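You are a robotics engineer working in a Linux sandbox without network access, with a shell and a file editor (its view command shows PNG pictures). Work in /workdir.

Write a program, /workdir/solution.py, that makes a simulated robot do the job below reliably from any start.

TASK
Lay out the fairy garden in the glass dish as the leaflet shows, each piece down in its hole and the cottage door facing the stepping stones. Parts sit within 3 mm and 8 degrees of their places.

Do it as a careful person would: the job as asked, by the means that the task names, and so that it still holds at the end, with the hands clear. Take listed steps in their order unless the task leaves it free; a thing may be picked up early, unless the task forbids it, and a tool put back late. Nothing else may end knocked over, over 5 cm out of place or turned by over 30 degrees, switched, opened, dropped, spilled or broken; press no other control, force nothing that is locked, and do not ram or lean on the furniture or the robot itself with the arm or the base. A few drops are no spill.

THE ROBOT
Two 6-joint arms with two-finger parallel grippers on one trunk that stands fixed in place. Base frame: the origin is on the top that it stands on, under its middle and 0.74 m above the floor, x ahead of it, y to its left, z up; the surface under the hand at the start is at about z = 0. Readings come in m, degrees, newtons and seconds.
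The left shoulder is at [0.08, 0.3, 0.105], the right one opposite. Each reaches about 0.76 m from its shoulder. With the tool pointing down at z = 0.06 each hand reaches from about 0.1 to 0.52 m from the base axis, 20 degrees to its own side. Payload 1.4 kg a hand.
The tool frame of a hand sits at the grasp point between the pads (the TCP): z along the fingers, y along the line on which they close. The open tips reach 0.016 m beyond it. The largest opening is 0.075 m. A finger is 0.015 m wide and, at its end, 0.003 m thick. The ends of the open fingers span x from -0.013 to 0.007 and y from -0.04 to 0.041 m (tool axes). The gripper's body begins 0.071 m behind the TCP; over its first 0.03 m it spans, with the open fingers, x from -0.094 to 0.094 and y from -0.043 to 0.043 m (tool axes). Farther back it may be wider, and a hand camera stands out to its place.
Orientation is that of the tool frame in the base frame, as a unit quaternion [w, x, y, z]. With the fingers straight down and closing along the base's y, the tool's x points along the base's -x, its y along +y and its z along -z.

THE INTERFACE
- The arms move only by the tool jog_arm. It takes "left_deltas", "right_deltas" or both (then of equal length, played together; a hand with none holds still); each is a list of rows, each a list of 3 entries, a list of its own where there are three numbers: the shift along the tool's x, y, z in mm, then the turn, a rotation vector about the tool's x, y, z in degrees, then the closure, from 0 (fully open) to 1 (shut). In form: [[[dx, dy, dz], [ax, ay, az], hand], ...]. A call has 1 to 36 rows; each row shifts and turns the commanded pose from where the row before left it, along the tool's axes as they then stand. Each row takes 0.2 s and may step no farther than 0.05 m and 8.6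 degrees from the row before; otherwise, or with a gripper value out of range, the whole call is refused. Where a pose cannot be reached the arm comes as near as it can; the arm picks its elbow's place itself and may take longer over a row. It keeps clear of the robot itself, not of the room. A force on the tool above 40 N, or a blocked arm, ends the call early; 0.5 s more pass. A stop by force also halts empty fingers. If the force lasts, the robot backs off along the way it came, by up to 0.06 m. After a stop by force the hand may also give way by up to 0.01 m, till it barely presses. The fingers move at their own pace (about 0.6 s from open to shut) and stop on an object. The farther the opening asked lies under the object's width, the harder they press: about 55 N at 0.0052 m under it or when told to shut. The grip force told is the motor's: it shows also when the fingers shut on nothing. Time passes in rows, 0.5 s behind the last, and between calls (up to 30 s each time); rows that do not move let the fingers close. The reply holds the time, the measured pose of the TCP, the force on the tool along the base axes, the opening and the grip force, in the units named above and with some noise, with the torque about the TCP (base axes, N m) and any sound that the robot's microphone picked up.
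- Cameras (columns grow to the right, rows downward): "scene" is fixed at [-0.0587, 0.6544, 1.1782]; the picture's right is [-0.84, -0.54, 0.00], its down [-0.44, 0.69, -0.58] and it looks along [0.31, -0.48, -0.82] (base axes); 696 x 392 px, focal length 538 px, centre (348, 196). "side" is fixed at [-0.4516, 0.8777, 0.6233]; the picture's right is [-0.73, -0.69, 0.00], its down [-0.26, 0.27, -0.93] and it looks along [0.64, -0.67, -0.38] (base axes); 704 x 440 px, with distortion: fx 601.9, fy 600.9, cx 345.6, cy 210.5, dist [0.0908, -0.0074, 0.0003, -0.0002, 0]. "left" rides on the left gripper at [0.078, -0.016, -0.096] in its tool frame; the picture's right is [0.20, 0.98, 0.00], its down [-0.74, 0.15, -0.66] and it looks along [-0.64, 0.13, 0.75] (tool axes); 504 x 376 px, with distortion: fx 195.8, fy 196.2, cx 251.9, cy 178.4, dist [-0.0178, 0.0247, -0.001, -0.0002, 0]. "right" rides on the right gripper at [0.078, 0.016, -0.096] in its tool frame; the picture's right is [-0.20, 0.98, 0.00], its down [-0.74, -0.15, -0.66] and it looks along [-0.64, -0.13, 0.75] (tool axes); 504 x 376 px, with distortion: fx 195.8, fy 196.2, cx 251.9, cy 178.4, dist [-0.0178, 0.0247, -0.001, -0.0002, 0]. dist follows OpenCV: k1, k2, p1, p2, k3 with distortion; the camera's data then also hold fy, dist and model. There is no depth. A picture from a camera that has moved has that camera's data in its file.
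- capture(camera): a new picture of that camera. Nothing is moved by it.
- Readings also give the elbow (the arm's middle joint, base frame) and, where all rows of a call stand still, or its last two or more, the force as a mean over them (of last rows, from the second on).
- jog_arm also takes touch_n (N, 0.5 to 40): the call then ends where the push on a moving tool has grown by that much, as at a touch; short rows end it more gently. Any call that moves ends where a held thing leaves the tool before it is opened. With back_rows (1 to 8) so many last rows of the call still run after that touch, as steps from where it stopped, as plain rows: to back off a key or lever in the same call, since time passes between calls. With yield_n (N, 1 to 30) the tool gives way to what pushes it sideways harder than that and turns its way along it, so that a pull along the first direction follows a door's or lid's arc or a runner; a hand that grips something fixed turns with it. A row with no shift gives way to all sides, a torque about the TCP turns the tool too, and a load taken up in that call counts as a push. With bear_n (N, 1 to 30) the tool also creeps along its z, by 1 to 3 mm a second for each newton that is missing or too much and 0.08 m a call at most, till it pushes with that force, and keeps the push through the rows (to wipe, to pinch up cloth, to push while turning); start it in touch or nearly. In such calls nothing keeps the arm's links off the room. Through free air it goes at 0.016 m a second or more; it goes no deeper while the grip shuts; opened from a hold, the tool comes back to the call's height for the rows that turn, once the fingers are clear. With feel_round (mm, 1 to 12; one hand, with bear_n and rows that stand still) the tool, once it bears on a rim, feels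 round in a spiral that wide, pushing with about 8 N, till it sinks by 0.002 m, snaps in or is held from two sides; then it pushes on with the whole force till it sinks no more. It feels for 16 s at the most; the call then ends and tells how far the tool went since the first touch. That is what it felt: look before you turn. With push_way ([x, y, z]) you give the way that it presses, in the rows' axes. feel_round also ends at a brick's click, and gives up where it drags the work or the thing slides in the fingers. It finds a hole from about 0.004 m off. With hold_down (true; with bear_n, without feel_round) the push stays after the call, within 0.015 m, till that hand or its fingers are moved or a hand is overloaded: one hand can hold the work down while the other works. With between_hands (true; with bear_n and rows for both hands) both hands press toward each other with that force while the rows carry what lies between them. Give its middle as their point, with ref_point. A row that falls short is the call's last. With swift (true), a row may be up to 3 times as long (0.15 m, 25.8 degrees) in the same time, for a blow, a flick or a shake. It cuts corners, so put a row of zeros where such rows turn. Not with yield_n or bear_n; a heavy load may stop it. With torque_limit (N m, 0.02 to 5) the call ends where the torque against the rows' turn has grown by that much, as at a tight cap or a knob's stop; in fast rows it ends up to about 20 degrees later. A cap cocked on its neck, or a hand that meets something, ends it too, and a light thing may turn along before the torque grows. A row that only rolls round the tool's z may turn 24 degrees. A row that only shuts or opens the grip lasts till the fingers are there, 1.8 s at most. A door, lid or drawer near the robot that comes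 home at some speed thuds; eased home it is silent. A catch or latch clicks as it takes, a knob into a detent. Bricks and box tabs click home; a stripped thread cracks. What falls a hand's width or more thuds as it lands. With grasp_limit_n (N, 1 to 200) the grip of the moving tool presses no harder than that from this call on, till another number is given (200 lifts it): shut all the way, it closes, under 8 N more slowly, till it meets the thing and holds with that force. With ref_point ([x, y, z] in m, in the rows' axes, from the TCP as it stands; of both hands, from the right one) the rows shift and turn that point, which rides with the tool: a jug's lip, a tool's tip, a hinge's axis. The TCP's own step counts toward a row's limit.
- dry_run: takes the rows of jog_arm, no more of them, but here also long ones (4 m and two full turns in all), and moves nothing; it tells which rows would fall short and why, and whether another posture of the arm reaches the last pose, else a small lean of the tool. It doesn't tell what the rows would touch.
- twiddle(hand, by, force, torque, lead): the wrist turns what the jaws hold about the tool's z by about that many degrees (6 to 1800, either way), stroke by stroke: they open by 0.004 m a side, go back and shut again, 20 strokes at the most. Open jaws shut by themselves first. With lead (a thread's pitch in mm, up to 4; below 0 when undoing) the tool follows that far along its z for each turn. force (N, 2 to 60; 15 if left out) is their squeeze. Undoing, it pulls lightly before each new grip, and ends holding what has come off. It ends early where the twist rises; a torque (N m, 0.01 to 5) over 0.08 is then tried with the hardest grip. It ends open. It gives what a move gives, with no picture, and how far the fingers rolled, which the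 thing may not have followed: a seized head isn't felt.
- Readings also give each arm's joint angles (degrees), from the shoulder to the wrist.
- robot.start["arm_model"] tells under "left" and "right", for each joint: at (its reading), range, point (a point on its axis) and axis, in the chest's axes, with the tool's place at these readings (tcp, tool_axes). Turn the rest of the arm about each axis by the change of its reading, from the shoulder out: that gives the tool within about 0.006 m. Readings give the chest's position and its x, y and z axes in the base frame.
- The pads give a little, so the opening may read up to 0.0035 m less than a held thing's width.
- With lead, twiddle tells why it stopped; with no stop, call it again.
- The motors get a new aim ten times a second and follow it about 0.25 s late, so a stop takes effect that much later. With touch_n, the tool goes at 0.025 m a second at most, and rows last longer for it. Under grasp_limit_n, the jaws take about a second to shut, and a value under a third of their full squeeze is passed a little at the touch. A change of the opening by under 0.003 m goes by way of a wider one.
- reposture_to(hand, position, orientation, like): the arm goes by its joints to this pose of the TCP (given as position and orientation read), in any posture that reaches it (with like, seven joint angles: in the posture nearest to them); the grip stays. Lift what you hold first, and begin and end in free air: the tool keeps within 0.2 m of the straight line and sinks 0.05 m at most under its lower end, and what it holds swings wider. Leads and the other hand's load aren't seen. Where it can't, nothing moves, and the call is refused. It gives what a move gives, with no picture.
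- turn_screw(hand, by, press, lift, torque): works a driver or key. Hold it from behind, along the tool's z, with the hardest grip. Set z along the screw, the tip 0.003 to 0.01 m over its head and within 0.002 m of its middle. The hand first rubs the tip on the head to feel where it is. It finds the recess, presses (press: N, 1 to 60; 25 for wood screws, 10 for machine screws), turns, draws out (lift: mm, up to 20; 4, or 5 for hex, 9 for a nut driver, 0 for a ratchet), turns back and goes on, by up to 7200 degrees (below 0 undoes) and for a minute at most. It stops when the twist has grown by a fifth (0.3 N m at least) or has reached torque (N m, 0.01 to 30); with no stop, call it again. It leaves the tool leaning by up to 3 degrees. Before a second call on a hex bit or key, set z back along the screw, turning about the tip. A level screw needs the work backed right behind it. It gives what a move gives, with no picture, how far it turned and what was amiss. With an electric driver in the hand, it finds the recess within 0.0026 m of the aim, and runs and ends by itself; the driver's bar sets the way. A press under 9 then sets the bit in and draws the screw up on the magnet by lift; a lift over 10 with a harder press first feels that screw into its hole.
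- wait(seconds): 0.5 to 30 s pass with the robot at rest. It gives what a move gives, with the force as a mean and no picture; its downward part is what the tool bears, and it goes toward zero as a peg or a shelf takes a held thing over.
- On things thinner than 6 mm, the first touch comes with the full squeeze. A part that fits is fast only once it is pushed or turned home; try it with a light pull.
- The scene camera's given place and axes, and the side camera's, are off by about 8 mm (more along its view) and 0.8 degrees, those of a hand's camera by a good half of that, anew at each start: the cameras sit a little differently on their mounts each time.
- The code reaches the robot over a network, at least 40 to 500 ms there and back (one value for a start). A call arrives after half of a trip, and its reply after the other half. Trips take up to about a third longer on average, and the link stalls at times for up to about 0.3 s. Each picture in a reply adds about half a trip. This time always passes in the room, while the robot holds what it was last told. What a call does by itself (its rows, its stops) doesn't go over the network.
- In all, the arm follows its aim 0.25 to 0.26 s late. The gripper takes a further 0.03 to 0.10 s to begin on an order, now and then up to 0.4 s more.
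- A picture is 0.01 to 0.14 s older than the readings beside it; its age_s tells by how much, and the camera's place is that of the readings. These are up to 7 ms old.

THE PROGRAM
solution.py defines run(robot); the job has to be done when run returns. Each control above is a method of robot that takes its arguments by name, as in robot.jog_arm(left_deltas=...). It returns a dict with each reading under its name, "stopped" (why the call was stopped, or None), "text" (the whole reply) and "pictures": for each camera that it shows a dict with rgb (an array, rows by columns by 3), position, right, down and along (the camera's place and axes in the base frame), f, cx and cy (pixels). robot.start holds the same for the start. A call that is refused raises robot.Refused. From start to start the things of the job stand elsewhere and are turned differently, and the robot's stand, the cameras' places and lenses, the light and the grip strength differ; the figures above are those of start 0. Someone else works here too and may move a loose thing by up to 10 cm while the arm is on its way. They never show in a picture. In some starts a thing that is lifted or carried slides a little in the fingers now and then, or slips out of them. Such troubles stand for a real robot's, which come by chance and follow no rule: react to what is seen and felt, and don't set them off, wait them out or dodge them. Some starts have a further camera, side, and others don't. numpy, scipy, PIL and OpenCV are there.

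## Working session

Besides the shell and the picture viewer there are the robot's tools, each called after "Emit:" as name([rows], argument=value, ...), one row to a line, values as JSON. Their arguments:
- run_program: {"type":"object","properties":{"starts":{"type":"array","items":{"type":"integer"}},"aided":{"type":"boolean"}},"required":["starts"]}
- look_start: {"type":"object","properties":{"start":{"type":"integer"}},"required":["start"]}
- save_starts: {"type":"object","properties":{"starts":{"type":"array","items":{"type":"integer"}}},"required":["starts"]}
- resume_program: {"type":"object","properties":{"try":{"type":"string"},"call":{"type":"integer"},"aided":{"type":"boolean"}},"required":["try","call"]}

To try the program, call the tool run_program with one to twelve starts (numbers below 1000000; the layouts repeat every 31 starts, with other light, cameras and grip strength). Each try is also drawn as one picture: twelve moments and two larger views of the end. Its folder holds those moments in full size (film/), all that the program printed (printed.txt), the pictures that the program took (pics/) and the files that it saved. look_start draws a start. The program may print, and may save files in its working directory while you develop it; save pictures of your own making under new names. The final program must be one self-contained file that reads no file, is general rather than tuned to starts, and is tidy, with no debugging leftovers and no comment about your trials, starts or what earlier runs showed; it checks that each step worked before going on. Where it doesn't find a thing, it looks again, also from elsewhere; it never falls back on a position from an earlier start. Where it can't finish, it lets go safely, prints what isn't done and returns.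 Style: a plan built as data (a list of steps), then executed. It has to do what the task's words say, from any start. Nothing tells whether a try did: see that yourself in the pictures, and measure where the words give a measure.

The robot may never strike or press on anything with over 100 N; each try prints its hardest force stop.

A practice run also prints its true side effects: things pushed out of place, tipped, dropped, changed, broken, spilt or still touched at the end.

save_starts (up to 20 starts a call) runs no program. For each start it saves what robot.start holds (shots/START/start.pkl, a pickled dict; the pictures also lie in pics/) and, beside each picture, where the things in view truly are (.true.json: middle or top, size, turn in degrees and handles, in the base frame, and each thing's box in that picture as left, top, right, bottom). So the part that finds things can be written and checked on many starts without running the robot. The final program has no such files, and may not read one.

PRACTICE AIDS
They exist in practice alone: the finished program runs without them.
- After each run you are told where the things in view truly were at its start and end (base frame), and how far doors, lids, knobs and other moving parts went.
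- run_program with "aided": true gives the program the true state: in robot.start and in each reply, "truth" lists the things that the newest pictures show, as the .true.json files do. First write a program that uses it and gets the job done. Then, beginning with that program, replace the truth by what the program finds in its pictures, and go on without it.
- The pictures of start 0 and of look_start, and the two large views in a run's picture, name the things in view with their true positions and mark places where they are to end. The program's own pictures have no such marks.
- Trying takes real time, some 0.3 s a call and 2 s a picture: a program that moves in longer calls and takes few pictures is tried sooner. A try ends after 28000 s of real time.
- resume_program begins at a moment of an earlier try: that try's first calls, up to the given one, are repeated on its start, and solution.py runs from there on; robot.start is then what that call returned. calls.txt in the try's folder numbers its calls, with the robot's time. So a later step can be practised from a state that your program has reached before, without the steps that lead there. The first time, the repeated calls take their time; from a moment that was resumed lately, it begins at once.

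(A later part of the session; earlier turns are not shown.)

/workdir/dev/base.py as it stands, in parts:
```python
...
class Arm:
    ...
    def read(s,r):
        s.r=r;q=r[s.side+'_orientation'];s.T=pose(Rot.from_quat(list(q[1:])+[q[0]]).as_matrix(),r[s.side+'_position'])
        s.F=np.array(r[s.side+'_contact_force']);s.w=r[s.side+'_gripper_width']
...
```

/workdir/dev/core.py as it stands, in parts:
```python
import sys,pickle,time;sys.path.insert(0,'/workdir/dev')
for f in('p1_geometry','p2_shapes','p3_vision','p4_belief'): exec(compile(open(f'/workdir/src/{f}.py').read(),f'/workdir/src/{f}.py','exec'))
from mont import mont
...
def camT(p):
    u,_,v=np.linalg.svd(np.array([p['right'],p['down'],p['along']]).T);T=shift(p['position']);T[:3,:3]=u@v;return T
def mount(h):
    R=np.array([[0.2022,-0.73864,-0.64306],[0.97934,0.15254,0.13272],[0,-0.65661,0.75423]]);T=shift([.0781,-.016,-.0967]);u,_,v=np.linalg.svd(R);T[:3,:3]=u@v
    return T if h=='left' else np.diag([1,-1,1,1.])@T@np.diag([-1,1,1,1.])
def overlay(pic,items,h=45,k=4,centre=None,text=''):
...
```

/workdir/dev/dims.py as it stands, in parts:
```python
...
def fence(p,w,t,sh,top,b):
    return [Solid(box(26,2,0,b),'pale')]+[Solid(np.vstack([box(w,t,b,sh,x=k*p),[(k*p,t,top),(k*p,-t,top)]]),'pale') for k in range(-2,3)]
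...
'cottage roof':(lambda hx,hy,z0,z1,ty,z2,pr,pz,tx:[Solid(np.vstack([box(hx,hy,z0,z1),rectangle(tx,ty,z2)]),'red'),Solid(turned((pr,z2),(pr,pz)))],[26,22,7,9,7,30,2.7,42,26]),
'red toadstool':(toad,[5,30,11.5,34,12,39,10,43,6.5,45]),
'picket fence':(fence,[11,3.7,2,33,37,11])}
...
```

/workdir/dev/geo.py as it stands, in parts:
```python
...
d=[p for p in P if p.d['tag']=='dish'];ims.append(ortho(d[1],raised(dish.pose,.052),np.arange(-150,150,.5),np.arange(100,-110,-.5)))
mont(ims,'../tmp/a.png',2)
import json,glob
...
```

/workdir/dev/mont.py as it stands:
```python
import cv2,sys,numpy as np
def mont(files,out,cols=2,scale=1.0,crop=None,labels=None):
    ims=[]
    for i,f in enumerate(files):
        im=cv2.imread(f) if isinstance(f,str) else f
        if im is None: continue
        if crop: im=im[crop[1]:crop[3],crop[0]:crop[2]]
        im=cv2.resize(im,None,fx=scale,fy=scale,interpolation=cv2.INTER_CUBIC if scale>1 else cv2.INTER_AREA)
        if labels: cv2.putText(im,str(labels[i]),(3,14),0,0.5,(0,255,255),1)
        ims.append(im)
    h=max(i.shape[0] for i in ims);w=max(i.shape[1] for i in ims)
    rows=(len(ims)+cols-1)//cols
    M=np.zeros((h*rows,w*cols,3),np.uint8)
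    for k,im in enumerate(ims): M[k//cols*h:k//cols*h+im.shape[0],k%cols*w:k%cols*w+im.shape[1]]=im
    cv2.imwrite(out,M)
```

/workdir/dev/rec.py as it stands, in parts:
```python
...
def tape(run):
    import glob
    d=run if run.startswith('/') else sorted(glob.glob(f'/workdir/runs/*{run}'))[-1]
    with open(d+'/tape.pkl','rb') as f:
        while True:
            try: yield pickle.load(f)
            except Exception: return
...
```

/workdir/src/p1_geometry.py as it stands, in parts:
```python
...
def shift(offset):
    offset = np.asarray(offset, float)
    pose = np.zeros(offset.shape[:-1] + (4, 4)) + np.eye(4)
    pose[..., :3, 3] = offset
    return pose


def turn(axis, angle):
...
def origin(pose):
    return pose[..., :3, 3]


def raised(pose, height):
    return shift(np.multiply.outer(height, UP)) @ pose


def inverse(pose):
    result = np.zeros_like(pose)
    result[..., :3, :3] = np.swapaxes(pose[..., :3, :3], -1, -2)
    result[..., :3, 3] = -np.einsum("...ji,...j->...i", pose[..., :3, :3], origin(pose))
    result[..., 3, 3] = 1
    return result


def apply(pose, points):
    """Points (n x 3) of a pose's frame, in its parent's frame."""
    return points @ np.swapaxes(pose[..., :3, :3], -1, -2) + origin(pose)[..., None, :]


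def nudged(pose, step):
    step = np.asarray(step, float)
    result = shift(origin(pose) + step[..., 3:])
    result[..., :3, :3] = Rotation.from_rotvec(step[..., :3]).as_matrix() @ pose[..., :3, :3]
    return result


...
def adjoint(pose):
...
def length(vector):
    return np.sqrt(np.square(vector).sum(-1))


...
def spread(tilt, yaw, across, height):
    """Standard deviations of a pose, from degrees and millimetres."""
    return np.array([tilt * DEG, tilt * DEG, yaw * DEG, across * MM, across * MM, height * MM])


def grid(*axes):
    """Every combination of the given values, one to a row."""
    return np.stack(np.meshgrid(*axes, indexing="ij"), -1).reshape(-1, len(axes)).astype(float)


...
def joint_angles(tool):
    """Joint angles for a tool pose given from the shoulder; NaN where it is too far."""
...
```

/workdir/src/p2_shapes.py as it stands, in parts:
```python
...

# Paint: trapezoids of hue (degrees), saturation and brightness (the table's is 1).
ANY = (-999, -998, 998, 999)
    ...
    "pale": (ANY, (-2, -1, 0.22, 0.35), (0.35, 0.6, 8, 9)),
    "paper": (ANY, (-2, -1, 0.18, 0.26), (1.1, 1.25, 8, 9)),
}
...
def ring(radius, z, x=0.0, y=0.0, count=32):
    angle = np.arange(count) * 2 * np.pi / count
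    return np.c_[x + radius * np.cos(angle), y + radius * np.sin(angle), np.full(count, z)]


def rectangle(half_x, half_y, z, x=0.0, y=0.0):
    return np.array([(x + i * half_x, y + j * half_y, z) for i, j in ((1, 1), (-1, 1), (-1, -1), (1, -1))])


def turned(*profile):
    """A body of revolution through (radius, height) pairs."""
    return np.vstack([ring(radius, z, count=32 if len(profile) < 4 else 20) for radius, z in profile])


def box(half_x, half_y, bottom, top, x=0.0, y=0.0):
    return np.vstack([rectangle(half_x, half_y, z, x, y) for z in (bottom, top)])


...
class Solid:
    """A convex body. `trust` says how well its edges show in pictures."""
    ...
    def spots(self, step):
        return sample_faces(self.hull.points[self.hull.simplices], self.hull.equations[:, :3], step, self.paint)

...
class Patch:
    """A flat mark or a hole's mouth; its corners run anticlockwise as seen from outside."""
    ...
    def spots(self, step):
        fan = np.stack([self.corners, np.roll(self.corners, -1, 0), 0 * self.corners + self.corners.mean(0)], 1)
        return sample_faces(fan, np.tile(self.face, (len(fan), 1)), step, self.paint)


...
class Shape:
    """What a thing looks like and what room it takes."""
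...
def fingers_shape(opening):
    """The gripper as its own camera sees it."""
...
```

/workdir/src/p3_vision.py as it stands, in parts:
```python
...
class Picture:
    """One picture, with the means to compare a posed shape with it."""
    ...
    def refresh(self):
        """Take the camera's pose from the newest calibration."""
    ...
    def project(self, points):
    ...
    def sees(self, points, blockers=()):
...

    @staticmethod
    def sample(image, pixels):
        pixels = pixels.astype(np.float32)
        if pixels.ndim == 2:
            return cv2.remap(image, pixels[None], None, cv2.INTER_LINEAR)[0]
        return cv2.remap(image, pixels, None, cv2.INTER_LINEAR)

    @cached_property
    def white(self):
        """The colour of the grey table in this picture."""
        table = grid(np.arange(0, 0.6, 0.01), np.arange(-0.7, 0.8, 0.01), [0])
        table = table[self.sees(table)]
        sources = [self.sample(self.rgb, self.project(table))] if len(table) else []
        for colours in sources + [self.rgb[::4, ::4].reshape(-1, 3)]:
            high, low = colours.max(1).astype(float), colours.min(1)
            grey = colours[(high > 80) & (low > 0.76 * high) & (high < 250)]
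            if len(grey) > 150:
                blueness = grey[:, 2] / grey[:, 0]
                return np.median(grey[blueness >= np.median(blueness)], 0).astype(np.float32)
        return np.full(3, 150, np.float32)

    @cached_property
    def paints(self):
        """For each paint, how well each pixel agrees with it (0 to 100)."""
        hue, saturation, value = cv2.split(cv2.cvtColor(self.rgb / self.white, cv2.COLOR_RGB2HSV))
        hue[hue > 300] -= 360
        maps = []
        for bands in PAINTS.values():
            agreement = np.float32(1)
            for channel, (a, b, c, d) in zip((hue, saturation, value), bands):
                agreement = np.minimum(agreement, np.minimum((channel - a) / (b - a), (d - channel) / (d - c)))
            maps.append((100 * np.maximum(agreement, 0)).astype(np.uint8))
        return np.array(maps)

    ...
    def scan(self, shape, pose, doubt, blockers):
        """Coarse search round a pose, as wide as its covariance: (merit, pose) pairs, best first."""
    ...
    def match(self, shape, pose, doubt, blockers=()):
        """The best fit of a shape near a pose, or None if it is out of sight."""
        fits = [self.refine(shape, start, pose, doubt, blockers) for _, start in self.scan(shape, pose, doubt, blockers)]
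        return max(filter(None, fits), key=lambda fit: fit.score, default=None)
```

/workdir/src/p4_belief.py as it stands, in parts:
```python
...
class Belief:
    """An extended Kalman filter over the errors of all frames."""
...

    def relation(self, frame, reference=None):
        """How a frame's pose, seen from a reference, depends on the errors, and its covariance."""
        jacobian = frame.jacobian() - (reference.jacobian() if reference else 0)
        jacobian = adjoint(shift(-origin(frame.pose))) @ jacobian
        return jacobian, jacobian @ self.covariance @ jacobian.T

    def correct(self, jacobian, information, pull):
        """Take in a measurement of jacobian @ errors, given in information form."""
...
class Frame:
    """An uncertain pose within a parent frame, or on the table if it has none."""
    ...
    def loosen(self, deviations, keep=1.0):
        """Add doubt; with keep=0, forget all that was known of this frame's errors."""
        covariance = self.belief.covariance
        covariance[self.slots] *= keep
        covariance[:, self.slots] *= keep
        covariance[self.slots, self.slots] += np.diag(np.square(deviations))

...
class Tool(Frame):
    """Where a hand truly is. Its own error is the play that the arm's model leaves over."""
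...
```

View /workdir/tmp/a.png

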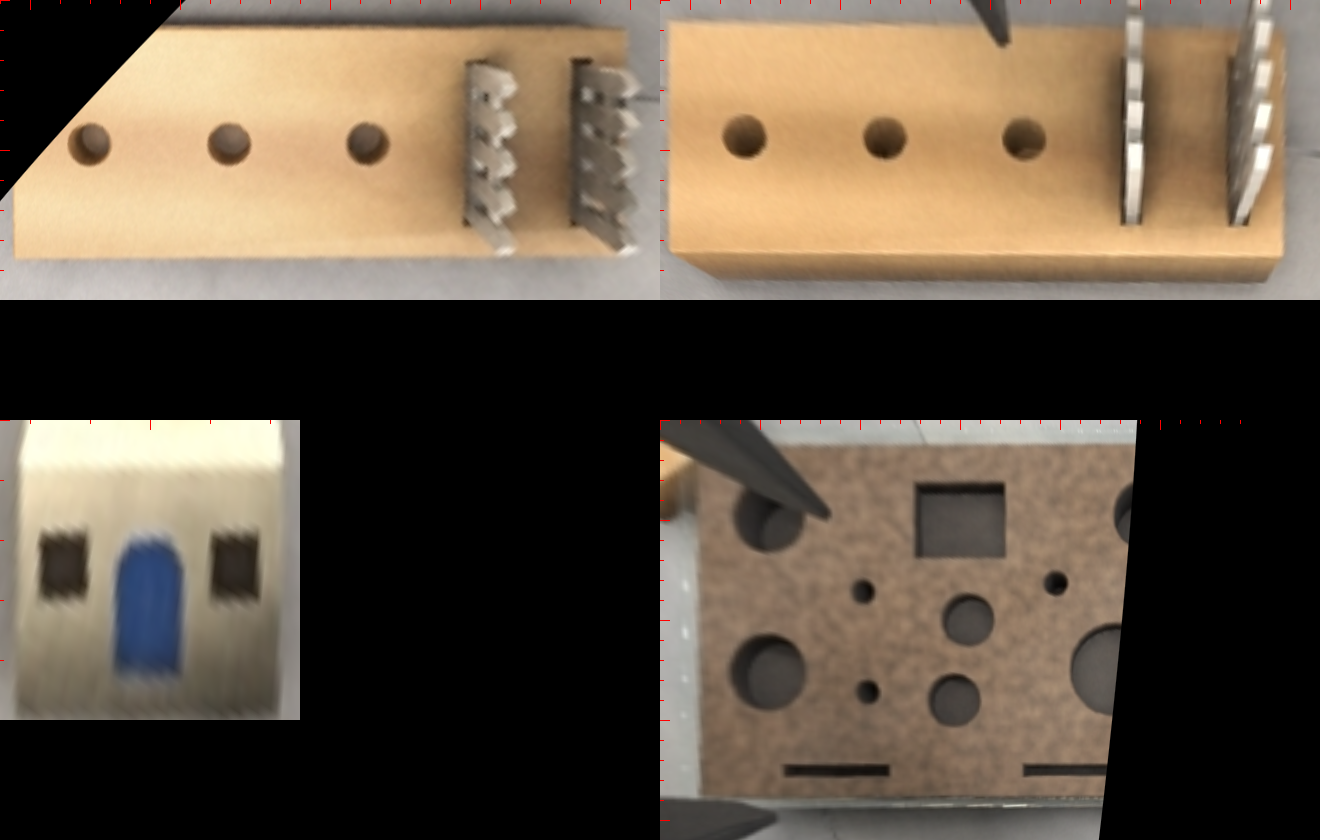

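```bash
cd /workdir/src; python - <<'E'
s=open('p2_shapes.py').read()
s=s.replace('''# Paint: trapezoids of hue (degrees), saturation and brightness (the table's is 1).''','''# Paint: trapezoids of hue (degrees), saturation, brightness (the table's is 1) and, where
# given, brightness against the surroundings.''')
s=s.replace('''    "paper":''','''    "light": (ANY, (-2, -1, 0.2, 0.3), (0.6, 0.8, 8, 9), (1.02, 1.14, 8, 9)),
    "paper":''')
open('p2_shapes.py','w').write(s)
s=open('p3_vision.py').read()
s=s.replace('''        maps = []
        for bands''','''        green = np.ascontiguousarray(self.rgb[..., 1])
        contrast = green / (cv2.medianBlur(green, 61) + np.float32(1))
        maps = []
        for bands''').replace("zip((hue, saturation, value), bands)","zip((hue, saturation, value, contrast), bands)")
s=s.replace('''    @cached_property
    def white''','''    @cached_property
    def clear(self):
        """1 where the gripper is not in the way."""
        mask = np.ones(self.rgb.shape[:2], np.float32)
        for shape, pose in self.blockers:
            for solid in shape.solids:
                cv2.fillConvexPoly(mask, cv2.convexHull(self.project(solid.corners).astype(np.int32)), 0)
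        return cv2.erode(mask, np.ones((5, 5)))

    @cached_property
    def white''')
open('p3_vision.py','w').write(s)
E
cat > p2b_kit.py <<'E'
# ------------------------------------------------------------------------------ the kit

SOIL = 52
# The dish's holes: x, y, depth, and the radius or the two half sides. The cottage is at +y.
HOLES = {
    "pond": (78, -25, 8, 23.35),
    "door stone": (4, 0, 7, 13.35),
    "gate stone": (-3, -40, 7, 13.35),
    "cottage": (0, 50, 9, 23.1, 19.1),
    "right toadstool": (48, 18, 16, 6.1),
    "left toadstool": (-48, 14, 16, 6.1),
    "front toadstool": (-46, -36, 16, 6.1),
    "left fern": (-95, 52, 18, 18.3),
    "right fern": (95, 52, 18, 18.3),
    "moss": (-96, -26, 14, 19.35),
    "left fence": (-62, -75, 10, 27, 3.05),
    "right fence": (58, -75, 10, 27, 3.05),
}
HOLDER_SLOTS = shift([(50 * MM, 0, 11 * MM), (85 * MM, 0, 11 * MM)]) @ turn(Z, 90 * DEG)


@lru_cache
def dish_shape(filled=frozenset()):
    mouths = [ring(*size, SOIL, x, y, 24) if len(size) == 1 else rectangle(*size, SOIL, x, y)
              for name, (x, y, _, *size) in HOLES.items() if name not in filled]
    return Shape(Solid(box(135, 92, 0, SOIL), trust=0), Patch(rectangle(131, 88, SOIL), "soil", 0.05, darker=False),
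                 *(Patch(mouth, "dark") for mouth in mouths), step=5)


def cottage_shape():
    def on_front(outline, paint):
        return Patch([(x, -18.2, z) for x, z in outline], paint, trust=0.5)
    door = on_front([(-5.6, 8), (5.6, 8), (5.6, 26), (2.5, 30), (-2.5, 30), (-5.6, 26)], "blue")
    windows = [on_front(rectangle(4.2, 5.2, 0, x, 25.3)[:, :2], "dark") for x in (-14.3, 14.3)]
    return Shape(Solid(box(22.1, 18.05, 0, 42.1), "cream"), Patch(rectangle(12.85, 8.8, 42.1)), door, *windows)


def roof_shape():
    tiles = Solid(np.vstack([rectangle(26.2, 22.5, 9), rectangle(26.1, 7.2, 30)]), "red")
    return Shape(tiles, Solid(box(12, 8, 0, 9), trust=0), Solid(turned((2.85, 30), (2.85, 41))))


def toadstool_shape(paint):
    cap = turned((11.8, 30), (12.2, 34), (9.9, 40.3), (6.5, 43.3), (2.5, 45))
    return Shape(Solid(cap, paint), Solid(turned((5.05, 0), (5.05, 31)), "pale"))


def fence_shape():
    pickets = [np.vstack([box(3.5, 2, 11, 32.7, x), [(x, 2, 37.2), (x, -2, 37.2)]]) for x in np.arange(-2, 3) * 11.25]
    return Shape(Solid(box(26, 2, 0, 11), trust=0.7), *(Solid(picket, "pale") for picket in pickets))


def plant_shape(radius, height, *leaves):
    return Shape(Solid(turned((radius, 0), (radius + 0.2, height)), "dark"), Solid(turned(*leaves), "green", trust=0))


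def leaflet_shape():
    sheet = [(0, 210, 0), (0, -210, 0), (134, -210, 264), (134, 210, 264)]
    stand = Solid(sheet + [(193, 210, 0), (193, -210, 0)], trust=0)
    return Shape(stand, Patch(sheet, "paper", darker=False), step=12)


# mark: the paint that gives a thing away, and the height and radius of that patch of paint.
# yaws: the turns about its upright that leave it the same; none for a round thing.
# tips: the ways it can have fallen over, as turns about x and y.
# grips: the ways to pinch it, each the height, the turn of the jaws' line from y, and the width.
Kind = namedtuple("Kind", "shape mark yaws tips grips", defaults=((), ()))
SIDES = ((90, 0), (-90, 0), (0, 90), (0, -90))
KINDS = {
    "dish": Kind(dish_shape(), ("soil", SOIL, (131, 88)), (0,)),
    "holder": Kind(Shape(Solid(box(100, 37.5, 0, 20), "wood", trust=0.4),
                         *(Patch(ring(7, 20, x, count=16), trust=2) for x in (-75, -30, 15)), step=5),
                   ("wood", 18, (100, 38)), (0,)),
    "leaflet": Kind(leaflet_shape(), ("paper", 0, (210,)), (0,)),
    "pond": Kind(Shape(Solid(turned((21.9, 0), (22, 16.1)), "pale"), Patch(ring(17.8, 16.1), "blue", darker=False)),
                 ("blue", 16, 18), (), ((0, 90),), ((11.5, 0, 44),)),
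    "roof": Kind(roof_shape(), ("red", 20, 24), (0, 180), ((32, 0), (126, 0), (0, 90)), ((17, 90, 52),)),
    "fern": Kind(plant_shape(17, 30, (5, 30), (17, 58), (14, 80)), ("green", 52, 17), (), ((0, 90),), ((24, 0, 34),)),
    "moss": Kind(plant_shape(18.1, 22, (18.2, 22), (14, 31), (5, 36)), ("green", 28, 18), (), ((0, 90),), ((17, 0, 36),)),
    "red toadstool": Kind(toadstool_shape("red"), ("red", 37, 12), (), ((0, 30), (0, 55), (0, 77)), ((33, 0, 24),)),
    "yellow toadstool": Kind(toadstool_shape("yellow"), ("yellow", 37, 12), (), ((0, 30), (0, 55), (0, 77)), ((33, 0, 24),)),
    "cottage": Kind(cottage_shape(), ("cream", 34, 22), (0,), SIDES, ((30, 0, 36), (30, 90, 44))),
    "chimney": Kind(Shape(Solid(turned((7.1, 0), (7.1, 19.7)), "terracotta"), Patch(ring(3.4, 19.7, count=16))),
                    ("terracotta", 13, 8), (), ((0, 90),), ((14, 0, 14),)),
    "stone": Kind(Shape(Solid(turned((11.9, 0), (11.95, 15)), "pale")), ("light", 15, 12), (), ((0, 90),), ((11, 0, 24),)),
    "fence": Kind(fence_shape(), ("light", 24, 20), (0, 180), ((90, 0),), ((28, 0, 4), (26, 90, 52))),
}
E
cat > p5_world.py <<'E'
# ----------------------------------------------------------------------------- the world

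CELL = 4 * MM
TABLE = np.stack(np.meshgrid(np.arange(-0.08, 0.72, CELL), np.arange(-0.9, 1.02, CELL), [0], indexing="ij"), -1)[:, :, 0]
FOUND = 0.25


class Thing(Frame):
    """A thing on the table. It is `known` while its place is, and `seat` names its hole once it is in."""

    def __init__(self, belief, name):
        super().__init__(belief, None, np.eye(4), np.zeros(6))
        self.name, self.kind, self.shape = name, KINDS[name], KINDS[name].shape
        self.known, self.seat = False, None

    @property
    def centre(self):
        return apply(self.pose, self.shape.centre[None])[0]

    @property
    def tilt(self):
        return np.arccos(np.clip(self.pose[Z, Z], -1, 1))

    def slack(self, pose):
        """How far a resting pose that was guessed from a mosaic may be off."""
        across = 4 + 40 * self.shape.radius
        if pose[Z, Z] < 0.99:
            return spread(8, 10, across, 1)
        return spread(0.05, 7 if self.kind.yaws else 0, across, 0.1)

    def put(self, pose, deviations, parent=None):
        self.parent, self.local, self.prior, self.known = parent, pose, deviations, True
        self.loosen(deviations, keep=0)


class World:
    """All that the robot knows of the table, and how it learns more from pictures."""

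    def __init__(self, names):
        self.belief = Belief()
        self.dish, self.holder = Thing(self.belief, "dish"), Thing(self.belief, "holder")
        self.leaflets = [Thing(self.belief, "leaflet") for _ in range(2)]
        self.pieces = [Thing(self.belief, name) for name in sorted(names, key=list(KINDS).index)]
        self.things = [self.dish, self.holder, *self.leaflets, *self.pieces]
        self.clutter = np.zeros(TABLE.shape[:2], bool)

    def others(self, thing):
        return [other for other in self.things if other.known and other is not thing]

    def blockers(self, picture, thing, pose):
        """The things that may hide a thing at that pose."""
        sight = apply(pose, thing.shape.centre[None])[0] - picture.eye
        near = []
        for other in self.others(thing):
            offset = other.centre - picture.eye
            aside = offset - sight * np.clip(offset @ sight / (sight @ sight), 0, 1)
            if length(aside) < other.shape.radius + thing.shape.radius:
                near.append((other.shape, other.pose))
        return near

    def support(self, points, thing):
        """Height of the surface on which a piece would stand at these points."""
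        height = np.zeros(points.shape[:-1])
        for base in (self.holder, self.dish):
            if base.known and thing in self.pieces:
                size = base.shape.corners.max(0)
                height[(abs(apply(inverse(base.pose), points))[..., :2] < size[:2]).all(-1)] = size[Z]
        return height

    def observe(self, picture, thing, least=FOUND):
        """Look for a thing where it is believed to be, and learn from it if it shows."""
        picture.refresh()
        jacobian, doubt = self.belief.relation(thing, picture.camera)
        fit = picture.match(thing.shape, thing.pose, doubt, self.blockers(picture, thing, thing.pose))
        if fit is None or fit.shown < 0.2:
            return None
        if fit.score >= least:
            self.belief.correct(jacobian, *tempered(fit, picture, thing.shape))
        return fit.score

    def views(self, pictures, thing, pose):
        """The pictures that should show a thing at that pose, the best first."""
        points = apply(pose, thing.shape.spots.point[::3])
        rated = []
        for picture in pictures:
            size = picture.scale(origin(pose))
            if size * thing.shape.radius > 5 and size > 280 and picture.sees(points).any():
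                share = picture.sees(points, self.blockers(picture, thing, pose)).mean()
                rated += [(size * share ** 2, picture)] * int(share > 0.35)
        return [picture for _, picture in sorted(rated, key=lambda pair: -pair[0])]

    @staticmethod
    def mosaic(pictures, paint, heights):
        """A map of the table: how much of a paint the pictures show at these heights."""
        points = (TABLE + np.multiply.outer(heights, UP)).astype(np.float32)
        total, weights = 0.0, 0.02
        for picture in pictures:
            pixels = picture.project(points)
            weight = picture.sample(picture.clear, pixels) * np.minimum(picture.scale(points) / 600, 1) ** 3
            total = total + weight * picture.sample(picture.paint(paint), pixels) / 100
            weights = weights + weight
        return (total / weights).astype(np.float32)

    def guesses(self, pictures, thing, rest):
        """Where a mosaic suggests the thing, resting that way: a list of poses for each spot."""
        paint, height, size = thing.kind.mark
        rest = raised(rest, -apply(rest, thing.shape.corners)[:, Z].min())
        mark = apply(rest, UP[None] * height * MM)[0]
        floor = self.support(TABLE, thing)
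        mosaic = self.mosaic(pictures, paint, floor + mark[Z])
        for other in self.others(thing):
            if other.name == "leaflet" or other.kind.mark[0] == paint:
                cv2.fillConvexPoly(mosaic, cv2.convexHull(cell_of(apply(other.pose, other.shape.corners))[:, ::-1].copy()), 0)
        if np.isscalar(size):
            inner, outer = (cv2.GaussianBlur(mosaic, (0, 0), k * size * MM / CELL) for k in (0.55, 1.3))
            merit, facing = inner - outer, 0 * mosaic
            yaws = np.arange(0, 360, 20) if rest[Z, Z] < 0.99 else np.arange(0, 360 / len(thing.kind.yaws), 18) if thing.kind.yaws else [0]
        else:
            angles = np.arange(-90, 90, 5) if len(size) == 2 else np.arange(-20, 21, 4)
            merits = np.array([cv2.filter2D(mosaic, -1, stencil(size, angle), borderType=cv2.BORDER_CONSTANT) for angle in angles])
            merit, facing, yaws = merits.max(0), angles[merits.argmax(0)], [0, 180][:len(size)]
        peaks = np.argwhere((merit == cv2.dilate(merit, np.ones((7, 7)))) & (merit > 0.03))
        peaks = sorted(map(tuple, peaks), key=lambda peak: -merit[peak])[:10 if paint == "light" else 4]
        return [shift(TABLE[peak] + floor[peak] * UP) @ turn(Z, (facing[peak] + np.array(yaws)) * DEG)
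                @ shift(mark * (-1, -1, 0)) @ rest for peak in peaks]

    def weigh(self, pictures, thing, poses):
        """The best of the poses at one spot, and how well the pictures agree on it."""
        views = self.views(pictures, thing, poses[0])[:4]
        if not views:
            return 0.0, poses[0]
        blockers = [self.blockers(view, thing, poses[0]) for view in views]
        doubts = [self.belief.relation(view.camera, self.dish if self.dish.known else None, origin(poses[0]))[1] for view in views]
        slack = np.diag(thing.slack(poses[0]) ** 2)

        def promise(pose):
            return sum(max([merit for merit, _ in view.scan(thing.shape, pose, doubt + slack, hiding)], default=0)
                       for view, doubt, hiding in list(zip(views, doubts, blockers))[:2])

        results = []
        for pose in sorted(poses, key=promise)[-3:] if len(poses) > 3 else poses:
            scores, left = [], slack
            for view, doubt, hiding in zip(views, doubts, blockers):
                fit = view.match(thing.shape, pose, doubt + left, hiding)
                scores.append(fit.score if fit else 0.0)
                if scores[-1] > FOUND:
                    information, pull = tempered(fit, view, thing.shape)
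                    gain = left @ np.linalg.inv(np.eye(6) + information @ (doubt + left))
                    pose, left = nudged(pose, gain @ pull), left - gain @ information @ left
            results.append((np.mean(sorted(scores)[-3:]), pose))
        return max(results, key=lambda result: result[0])

    def find(self, pictures, thing, fallen=False):
        """Search the pictures for a thing, wherever it may be."""
        thing.known = False
        for picture in pictures:
            picture.refresh()
        rests = [turn(X, x * DEG) @ turn(Y, y * DEG) for x, y in ((0, 0), *(thing.kind.tips if fallen else ()))]
        found = [self.weigh(pictures, thing, poses) for rest in rests for poses in self.guesses(pictures, thing, rest)]
        found = [(score, pose) for score, pose in found if not self.taken(thing, pose)]
        score, pose = max(found, key=lambda result: result[0], default=(0, None))
        log("find", thing.name, [(round(float(s), 2), (origin(p) * 1000).round().astype(int).tolist(), int(np.arccos(min(p[2, 2], 1)) / DEG)) for s, p in sorted(found, key=lambda r: -r[0])[:3]])  # DEV
        if score >= FOUND:
            thing.put(pose, thing.slack(pose))
            self.study(pictures, thing)
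        return thing.known

    def taken(self, thing, pose):
        """Whether another piece already stands there."""
        centre = apply(pose, thing.shape.centre[None])[0]
        return thing in self.pieces and any(length(other.centre - centre) < 0.5 * (other.shape.radius + thing.shape.radius)
                                            for other in self.others(thing) if other in self.pieces)

    def study(self, pictures, thing):
        return [self.observe(picture, thing) for picture in self.views(pictures, thing, thing.pose)[:10]]

    def find_fence(self, pictures, fence):
        """Look for a fence in the holder's slots."""
        for slot in HOLDER_SLOTS if self.holder.known else ():
            if not self.taken(fence, self.holder.pose @ slot):
                fence.put(slot, spread(2, 1.5, 0.8, 0.2), self.holder)
                if max(filter(None, self.study(pictures, fence)), default=0) >= FOUND:
                    return True
        fence.known = False
        return False

    def take_stock(self, pictures):
        """Find everything that is not known."""
        for fallen in (False, True):
            for thing in self.things:
                if thing.known or fallen and not thing.kind.tips:
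                    continue
                if not (thing.name == "fence" and self.find_fence(pictures, thing)):
                    self.find(pictures, thing, fallen or "toadstool" in thing.name)

    def map_clutter(self, pictures):
        """Note the wooden things that are no part of this job."""
        wood = self.mosaic(pictures, "wood", np.full(TABLE.shape[:2], 22 * MM))
        for thing in self.others(None):
            outline = cv2.convexHull(cell_of(apply(thing.pose, thing.shape.corners))[:, ::-1].copy())
            cv2.fillConvexPoly(wood, outline, 0)
            cv2.polylines(wood, [outline], True, 0, 5)
        solid = cv2.morphologyEx((cv2.GaussianBlur(wood, (0, 0), 2) > 0.35).astype(np.uint8), cv2.MORPH_CLOSE, np.ones((9, 9)))
        self.clutter = cv2.morphologyEx(solid, cv2.MORPH_OPEN, np.ones((7, 7))) > 0


def cell_of(points, cell=CELL):
    return ((points[..., :2] - TABLE[0, 0, :2]) / cell).round().astype(np.int32)


@lru_cache(maxsize=None)
def stencil(size, angle):
    """A filter for a rectangle with these half sides, or for the foot of a sheet that wide."""
    reach = np.arange(-60, 61) * CELL
    x, y, _ = apply(turn(Z, -angle * DEG), grid(reach, reach, [0])).T.reshape(3, len(reach), -1) / MM
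    if len(size) == 2:
        outside = np.maximum(abs(x) - size[0], abs(y) - size[1])
    else:
        outside = np.where(x < 60, np.maximum(-x, abs(y) - size[0]), np.inf)
    inner, border = outside < 0, (outside > 0) & (outside < 30)
    return (inner / inner.sum() - border / border.sum()).astype(np.float32)


def tempered(fit, picture, shape):
    """A fit's information, less what blur and the model's own faults take from it."""
    centre = apply(fit.pose, shape.centre[None])[0]
    sight, scale = centre - picture.eye, picture.scale(centre)
    rough = 1 + (shape.radius / 0.16) ** 6
    size = shape.radius * scale / rough
    noise = block_diag(np.eye(3) * (0.4 / size) ** 2,
                       np.eye(3) * (0.2 * rough / scale) ** 2 + np.outer(sight, sight) * (0.25 / size) ** 2)
    shrink = np.linalg.inv(np.eye(6) + fit.information @ noise)
    return shrink @ fit.information, shrink @ fit.pull
E
python - <<'E'
s=open('p4_belief.py').read()
s=s.replace('''    def relation(self, frame, reference=None):''','''    def relation(self, frame, reference=None, at=None):''').replace("adjoint(shift(-origin(frame.pose))) @ jacobian","adjoint(shift(-(origin(frame.pose) if at is None else at))) @ jacobian")
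open('p4_belief.py','w').write(s)
E
cd ../dev; sed -i "s/for f in('p1_geometry','p2_shapes','p3_vision','p4_belief')/log=print\nimport glob\nfor f in [g.split('\/')[-1][:-3] for g in sorted(glob.glob('\/workdir\/src\/p*.py'))]/" core.py; head -4 core.py
cat > sv.py <<'E'
from core import *
from rec import tape
NAMES=['pond','stone','stone','cottage','roof','chimney','yellow toadstool','red toadstool','red toadstool','fern','fern','moss','fence','fence']
TN={'pond':'toy pond','stone':'stepping stone','cottage':'toy cottage','roof':'cottage roof','chimney':'chimney pot','fern':'button fern','moss':'moss plug','fence':'picket fence','dish':'planting dish','holder':'ornament holder','leaflet':'fairy garden leaflet'}
def load(run):
    W=World(NAMES);B=W.belief;T={h:Tool(B,h) for h in SHOULDER};C={h:Frame(B,T[h],mount(h),spread(.3,.3,4,4)) for h in T};P=[];tr=[]
    for n,k,r in tape(run):
        tr+=r.get('truth',[])
        if n=='capture':
            h=k['camera'];p=r['pictures'][h]
            P.append(Picture(p,C[h],joint_angles(shift(-SHOULDER[h])@camT(p)@inverse(mount(h))),fingers_shape(75)) if h in T else Picture(p,Frame(B,None,camT(p),spread(.5,.5,7,7))))
    for h in T:
        for p in [p for p in P if p.camera is C[h]][:3]:
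            p.refresh();A,S=B.relation(T[h],C[h]);f=p.match(p.fingers,T[h].pose,S);B.correct(A,*tempered(f,p,p.fingers))
    return W,P,tr
if __name__=='__main__':
  for run in sys.argv[1:]:
    t=time.time();W,P,tr=load(run);W.take_stock(P);W.map_clutter(P);o=[]
    for th in W.things:
        c=[u for u in tr if u['name']==TN.get(th.name,th.name)]
        if not th.known: o.append(th.name+' LOST')
        elif c: u=min(c,key=lambda u:length(th.centre-u['centre']));o.append(f"{th.name[:5]} {((th.centre-u['centre'])*1000).round().astype(int)}"+(f" y{(np.arctan2(th.pose[1,0],th.pose[0,0])/DEG-u['yaw']+90)%360-90:.0f}" if th.kind.yaws else '')+(f" t{th.tilt/DEG:.0f}/{u['tilt']}" if u['tilt'] or th.tilt>.1 else ''))
    print(run,round(time.time()-t),'s',' | '.join(o))
E
python sv.py 010_start23 010_start1
```

```text
import sys,pickle,time;sys.path.insert(0,'/workdir/dev')
log=print
import glob
for f in [g.split('/')[-1][:-3] for g in sorted(glob.glob('/workdir/src/p*.py'))]: exec(compile(open(f'/workdir/src/{f}.py').read(),f'/workdir/src/{f}.py','exec'))
find dish [(0.68, [286, 428, 0], 0), (0.15, [308, -456, 0], 0), (0.1, [308, -380, 0], 0)]
find holder [(0.59, [319, 123, 0], 0), (0.23, [392, -172, 0], 0), (0.21, [380, -744, 0], 0)]
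find leaflet [(0.4, [503, -484, 0], 0), (0.18, [500, -672, 0], 0), (0.04, [-80, 444, 0], 0)]
find leaflet [(0.48, [472, 392, 0], 0), (0.05, [-80, 444, 0], 0), (0.03, [-80, 316, 0], 0)]
find pond [(0.42, [304, 726, 0], 0)]
find roof [(0.62, [186, 80, 0], 0), (0.06, [408, 272, 0], 0), (0.05, [148, 244, 0], 0)]
find fern [(0.7, [560, 678, 0], 0), (0.63, [262, 618, 0], 0), (0.15, [64, 592, 0], 0)]
find fern [(0.63, [262, 619, 0], 0), (0.14, [64, 592, 0], 0), (0.02, [408, -852, 0], 0)]
find moss [(0.46, [56, 621, 0], 0), (0.05, [420, -900, 0], 0), (0.0, [596, 712, 0], 0)]
find red toadstool [(0.66, [414, 274, 3], 29), (0.64, [425, 277, 5], 46), (0.58, [148, 227, 0], 0)]
find red toadstool [(0.58, [148, 227, 0], 0), (0.54, [152, 257, 5], 46), (0.51, [149, 241, 3], 23)]
find yellow toadstool [(0.69, [433, 61, 4], 34), (0.67, [438, 55, 5], 44), (0.63, [260, -697, 2], 33)]
find cottage [(0.36, [-99, -481, 0], 0), (0.19, [-80, -628, 0], 0), (0.14, [-80, -104, 0], 0)]
find chimney [(0.34, [403, -9, 0], 0), (0.08, [404, -592, 0], 0), (0.06, [412, -496, 0], 0)]
find stone [(0.77, [361, 630, 0], 0), (0.76, [174, 708, 0], 0), (0.4, [530, -688, 0], 0)]
find stone [(0.76, [174, 708, 0], 0), (0.37, [482, 350, 0], 0), (0.27, [501, -663, 0], 0)]
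010_start23 35 s dish [ 2  0 -2] y0 | holde [ 2 -1  0] y-0 | pond [3 5 0] | roof [ 1 -1  0] y180 | fern [ 9  7 -1] | fern [ 3  5 -1] | moss [-3  6  0] | red t [10  1  1] t33/0 | red t [1 1 0] | yello [ 8 -3  2] t31/0 | cotta [-303 -456    0] y227 | chimn [ 2 -2  0] | stone [ 3  4 -1] | stone [ 1  7 -1] | fence [ 2 -2 -1] y-0 | fence [ 1 -1 -1] y0
find dish [(0.79, [132, 525, 0], 0), (0.12, [268, -416, 0], 0), (0.09, [276, -472, 0], 0)]
find holder [(0.68, [265, 137, 0], 0), (0.26, [320, -703, 0], 0), (0.25, [215, -195, 0], 0)]
find leaflet [(0.56, [431, 530, 0], 0), (0.48, [452, -432, 0], 0), (0.24, [430, 631, 0], 0)]
find leaflet [(0.48, [451, -431, 0], 0), (0.3, [562, -545, 0], 0), (0.0, [-80, -692, 0], 0)]
find pond [(0.41, [342, 722, 0], 0), (0.19, [136, -900, 0], 0), (0.14, [276, -900, 0], 0)]
find roof [(0.55, [343, 296, 0], 0), (0.09, [128, 204, 0], 0), (0.04, [384, 132, 0], 0)]
find fern [(0.68, [201, 709, 0], 0), (0.68, [339, 648, 0], 0), (0.16, [340, 888, 0], 0)]
find fern [(0.68, [338, 648, 0], 0), (0.22, [360, 887, 0], 0), (0.04, [360, -848, 0], 0)]
find moss [(0.7, [369, 884, 0], 0), (0.07, [368, -896, 0], 0), (0.0, [204, 744, 0], 0)]
find red toadstool [(0.69, [395, 130, 3], 28), (0.58, [377, 131, 0], 0), (0.58, [403, 136, 5], 42)]
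find red toadstool [(0.55, [125, 217, 5], 41), (0.54, [128, 192, 0], 0), (0.53, [128, 204, 3], 19)]
find yellow toadstool [(0.64, [210, 153, 3], 36), (0.62, [209, 152, 4], 37), (0.6, [217, -648, 2], 29)]
find cottage [(0.69, [279, 382, 0], 0), (0.17, [312, -764, 0], 0), (0.15, [332, -232, 0], 0)]
find chimney [(0.59, [164, -29, 0], 0), (0.1, [364, -448, 0], 0), (0.07, [268, -292, 0], 0)]
find stone [(0.7, [248, 800, 0], 0), (0.64, [303, 851, 0], 0), (0.58, [459, -414, 0], 0)]
find stone [(0.65, [303, 851, 0], 0), (0.58, [459, -414, 0], 0), (0.36, [438, 583, 0], 0)]
010_start1 44 s dish [ 3  1 -2] y0 | holde [ 4 -2  0] y-1 | leafl [11  3 -1] y89 | leafl [  35 -952   -1] y90 | pond [3 4 0] | roof [ 4  0 -1] y0 | fern [ 3  5 -1] | fern [ 6  4 -1] | moss [5 6 0] | red t [10 -2  0] t29/0 | red t [1 6 2] t34/0 | yello [ 4 -2  0] t36/36 | cotta [4 0 0] y-0 | chimn [ 3 -2  0] | stone [ 4  5 -1] | stone [ 4  6 -1] | fence [ 4 -1  0] y-1 | fence [ 3 -2  0] y-1
```

```bash
cd /workdir/dev; cat > t1.py <<'E'
from sv import *
import core;core.log=lambda *a:0
ims=[]
for run,names in(('010_start30',['red toadstool']),('010_start1',['yellow toadstool']),('010_start23',['yellow toadstool','cottage','chimney'])):
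    W,P,tr=load(run)
    for t in W.things[:8]: W.find(P,t)
    for n in names:
        th=[t for t in W.pieces if t.name==n][0];u=max([u for u in tr if u['name']==TN.get(n,n)],key=lambda u:u['tilt']);T=shift(u['centre']-th.shape.centre)
        for p in P: p.refresh()
        for p in W.views(P,th,T)[:(6 if 'toad' in n else 3)]:
            h=int(p.scale(origin(T))*.04);im=overlay(p,[],h,1,np.array(u['centre']));ims.append(cv2.resize(im,(280,280),interpolation=cv2.INTER_CUBIC))
mont(ims,'../tmp/a.png',6)
E
python t1.py
```

```text
(no output)
```

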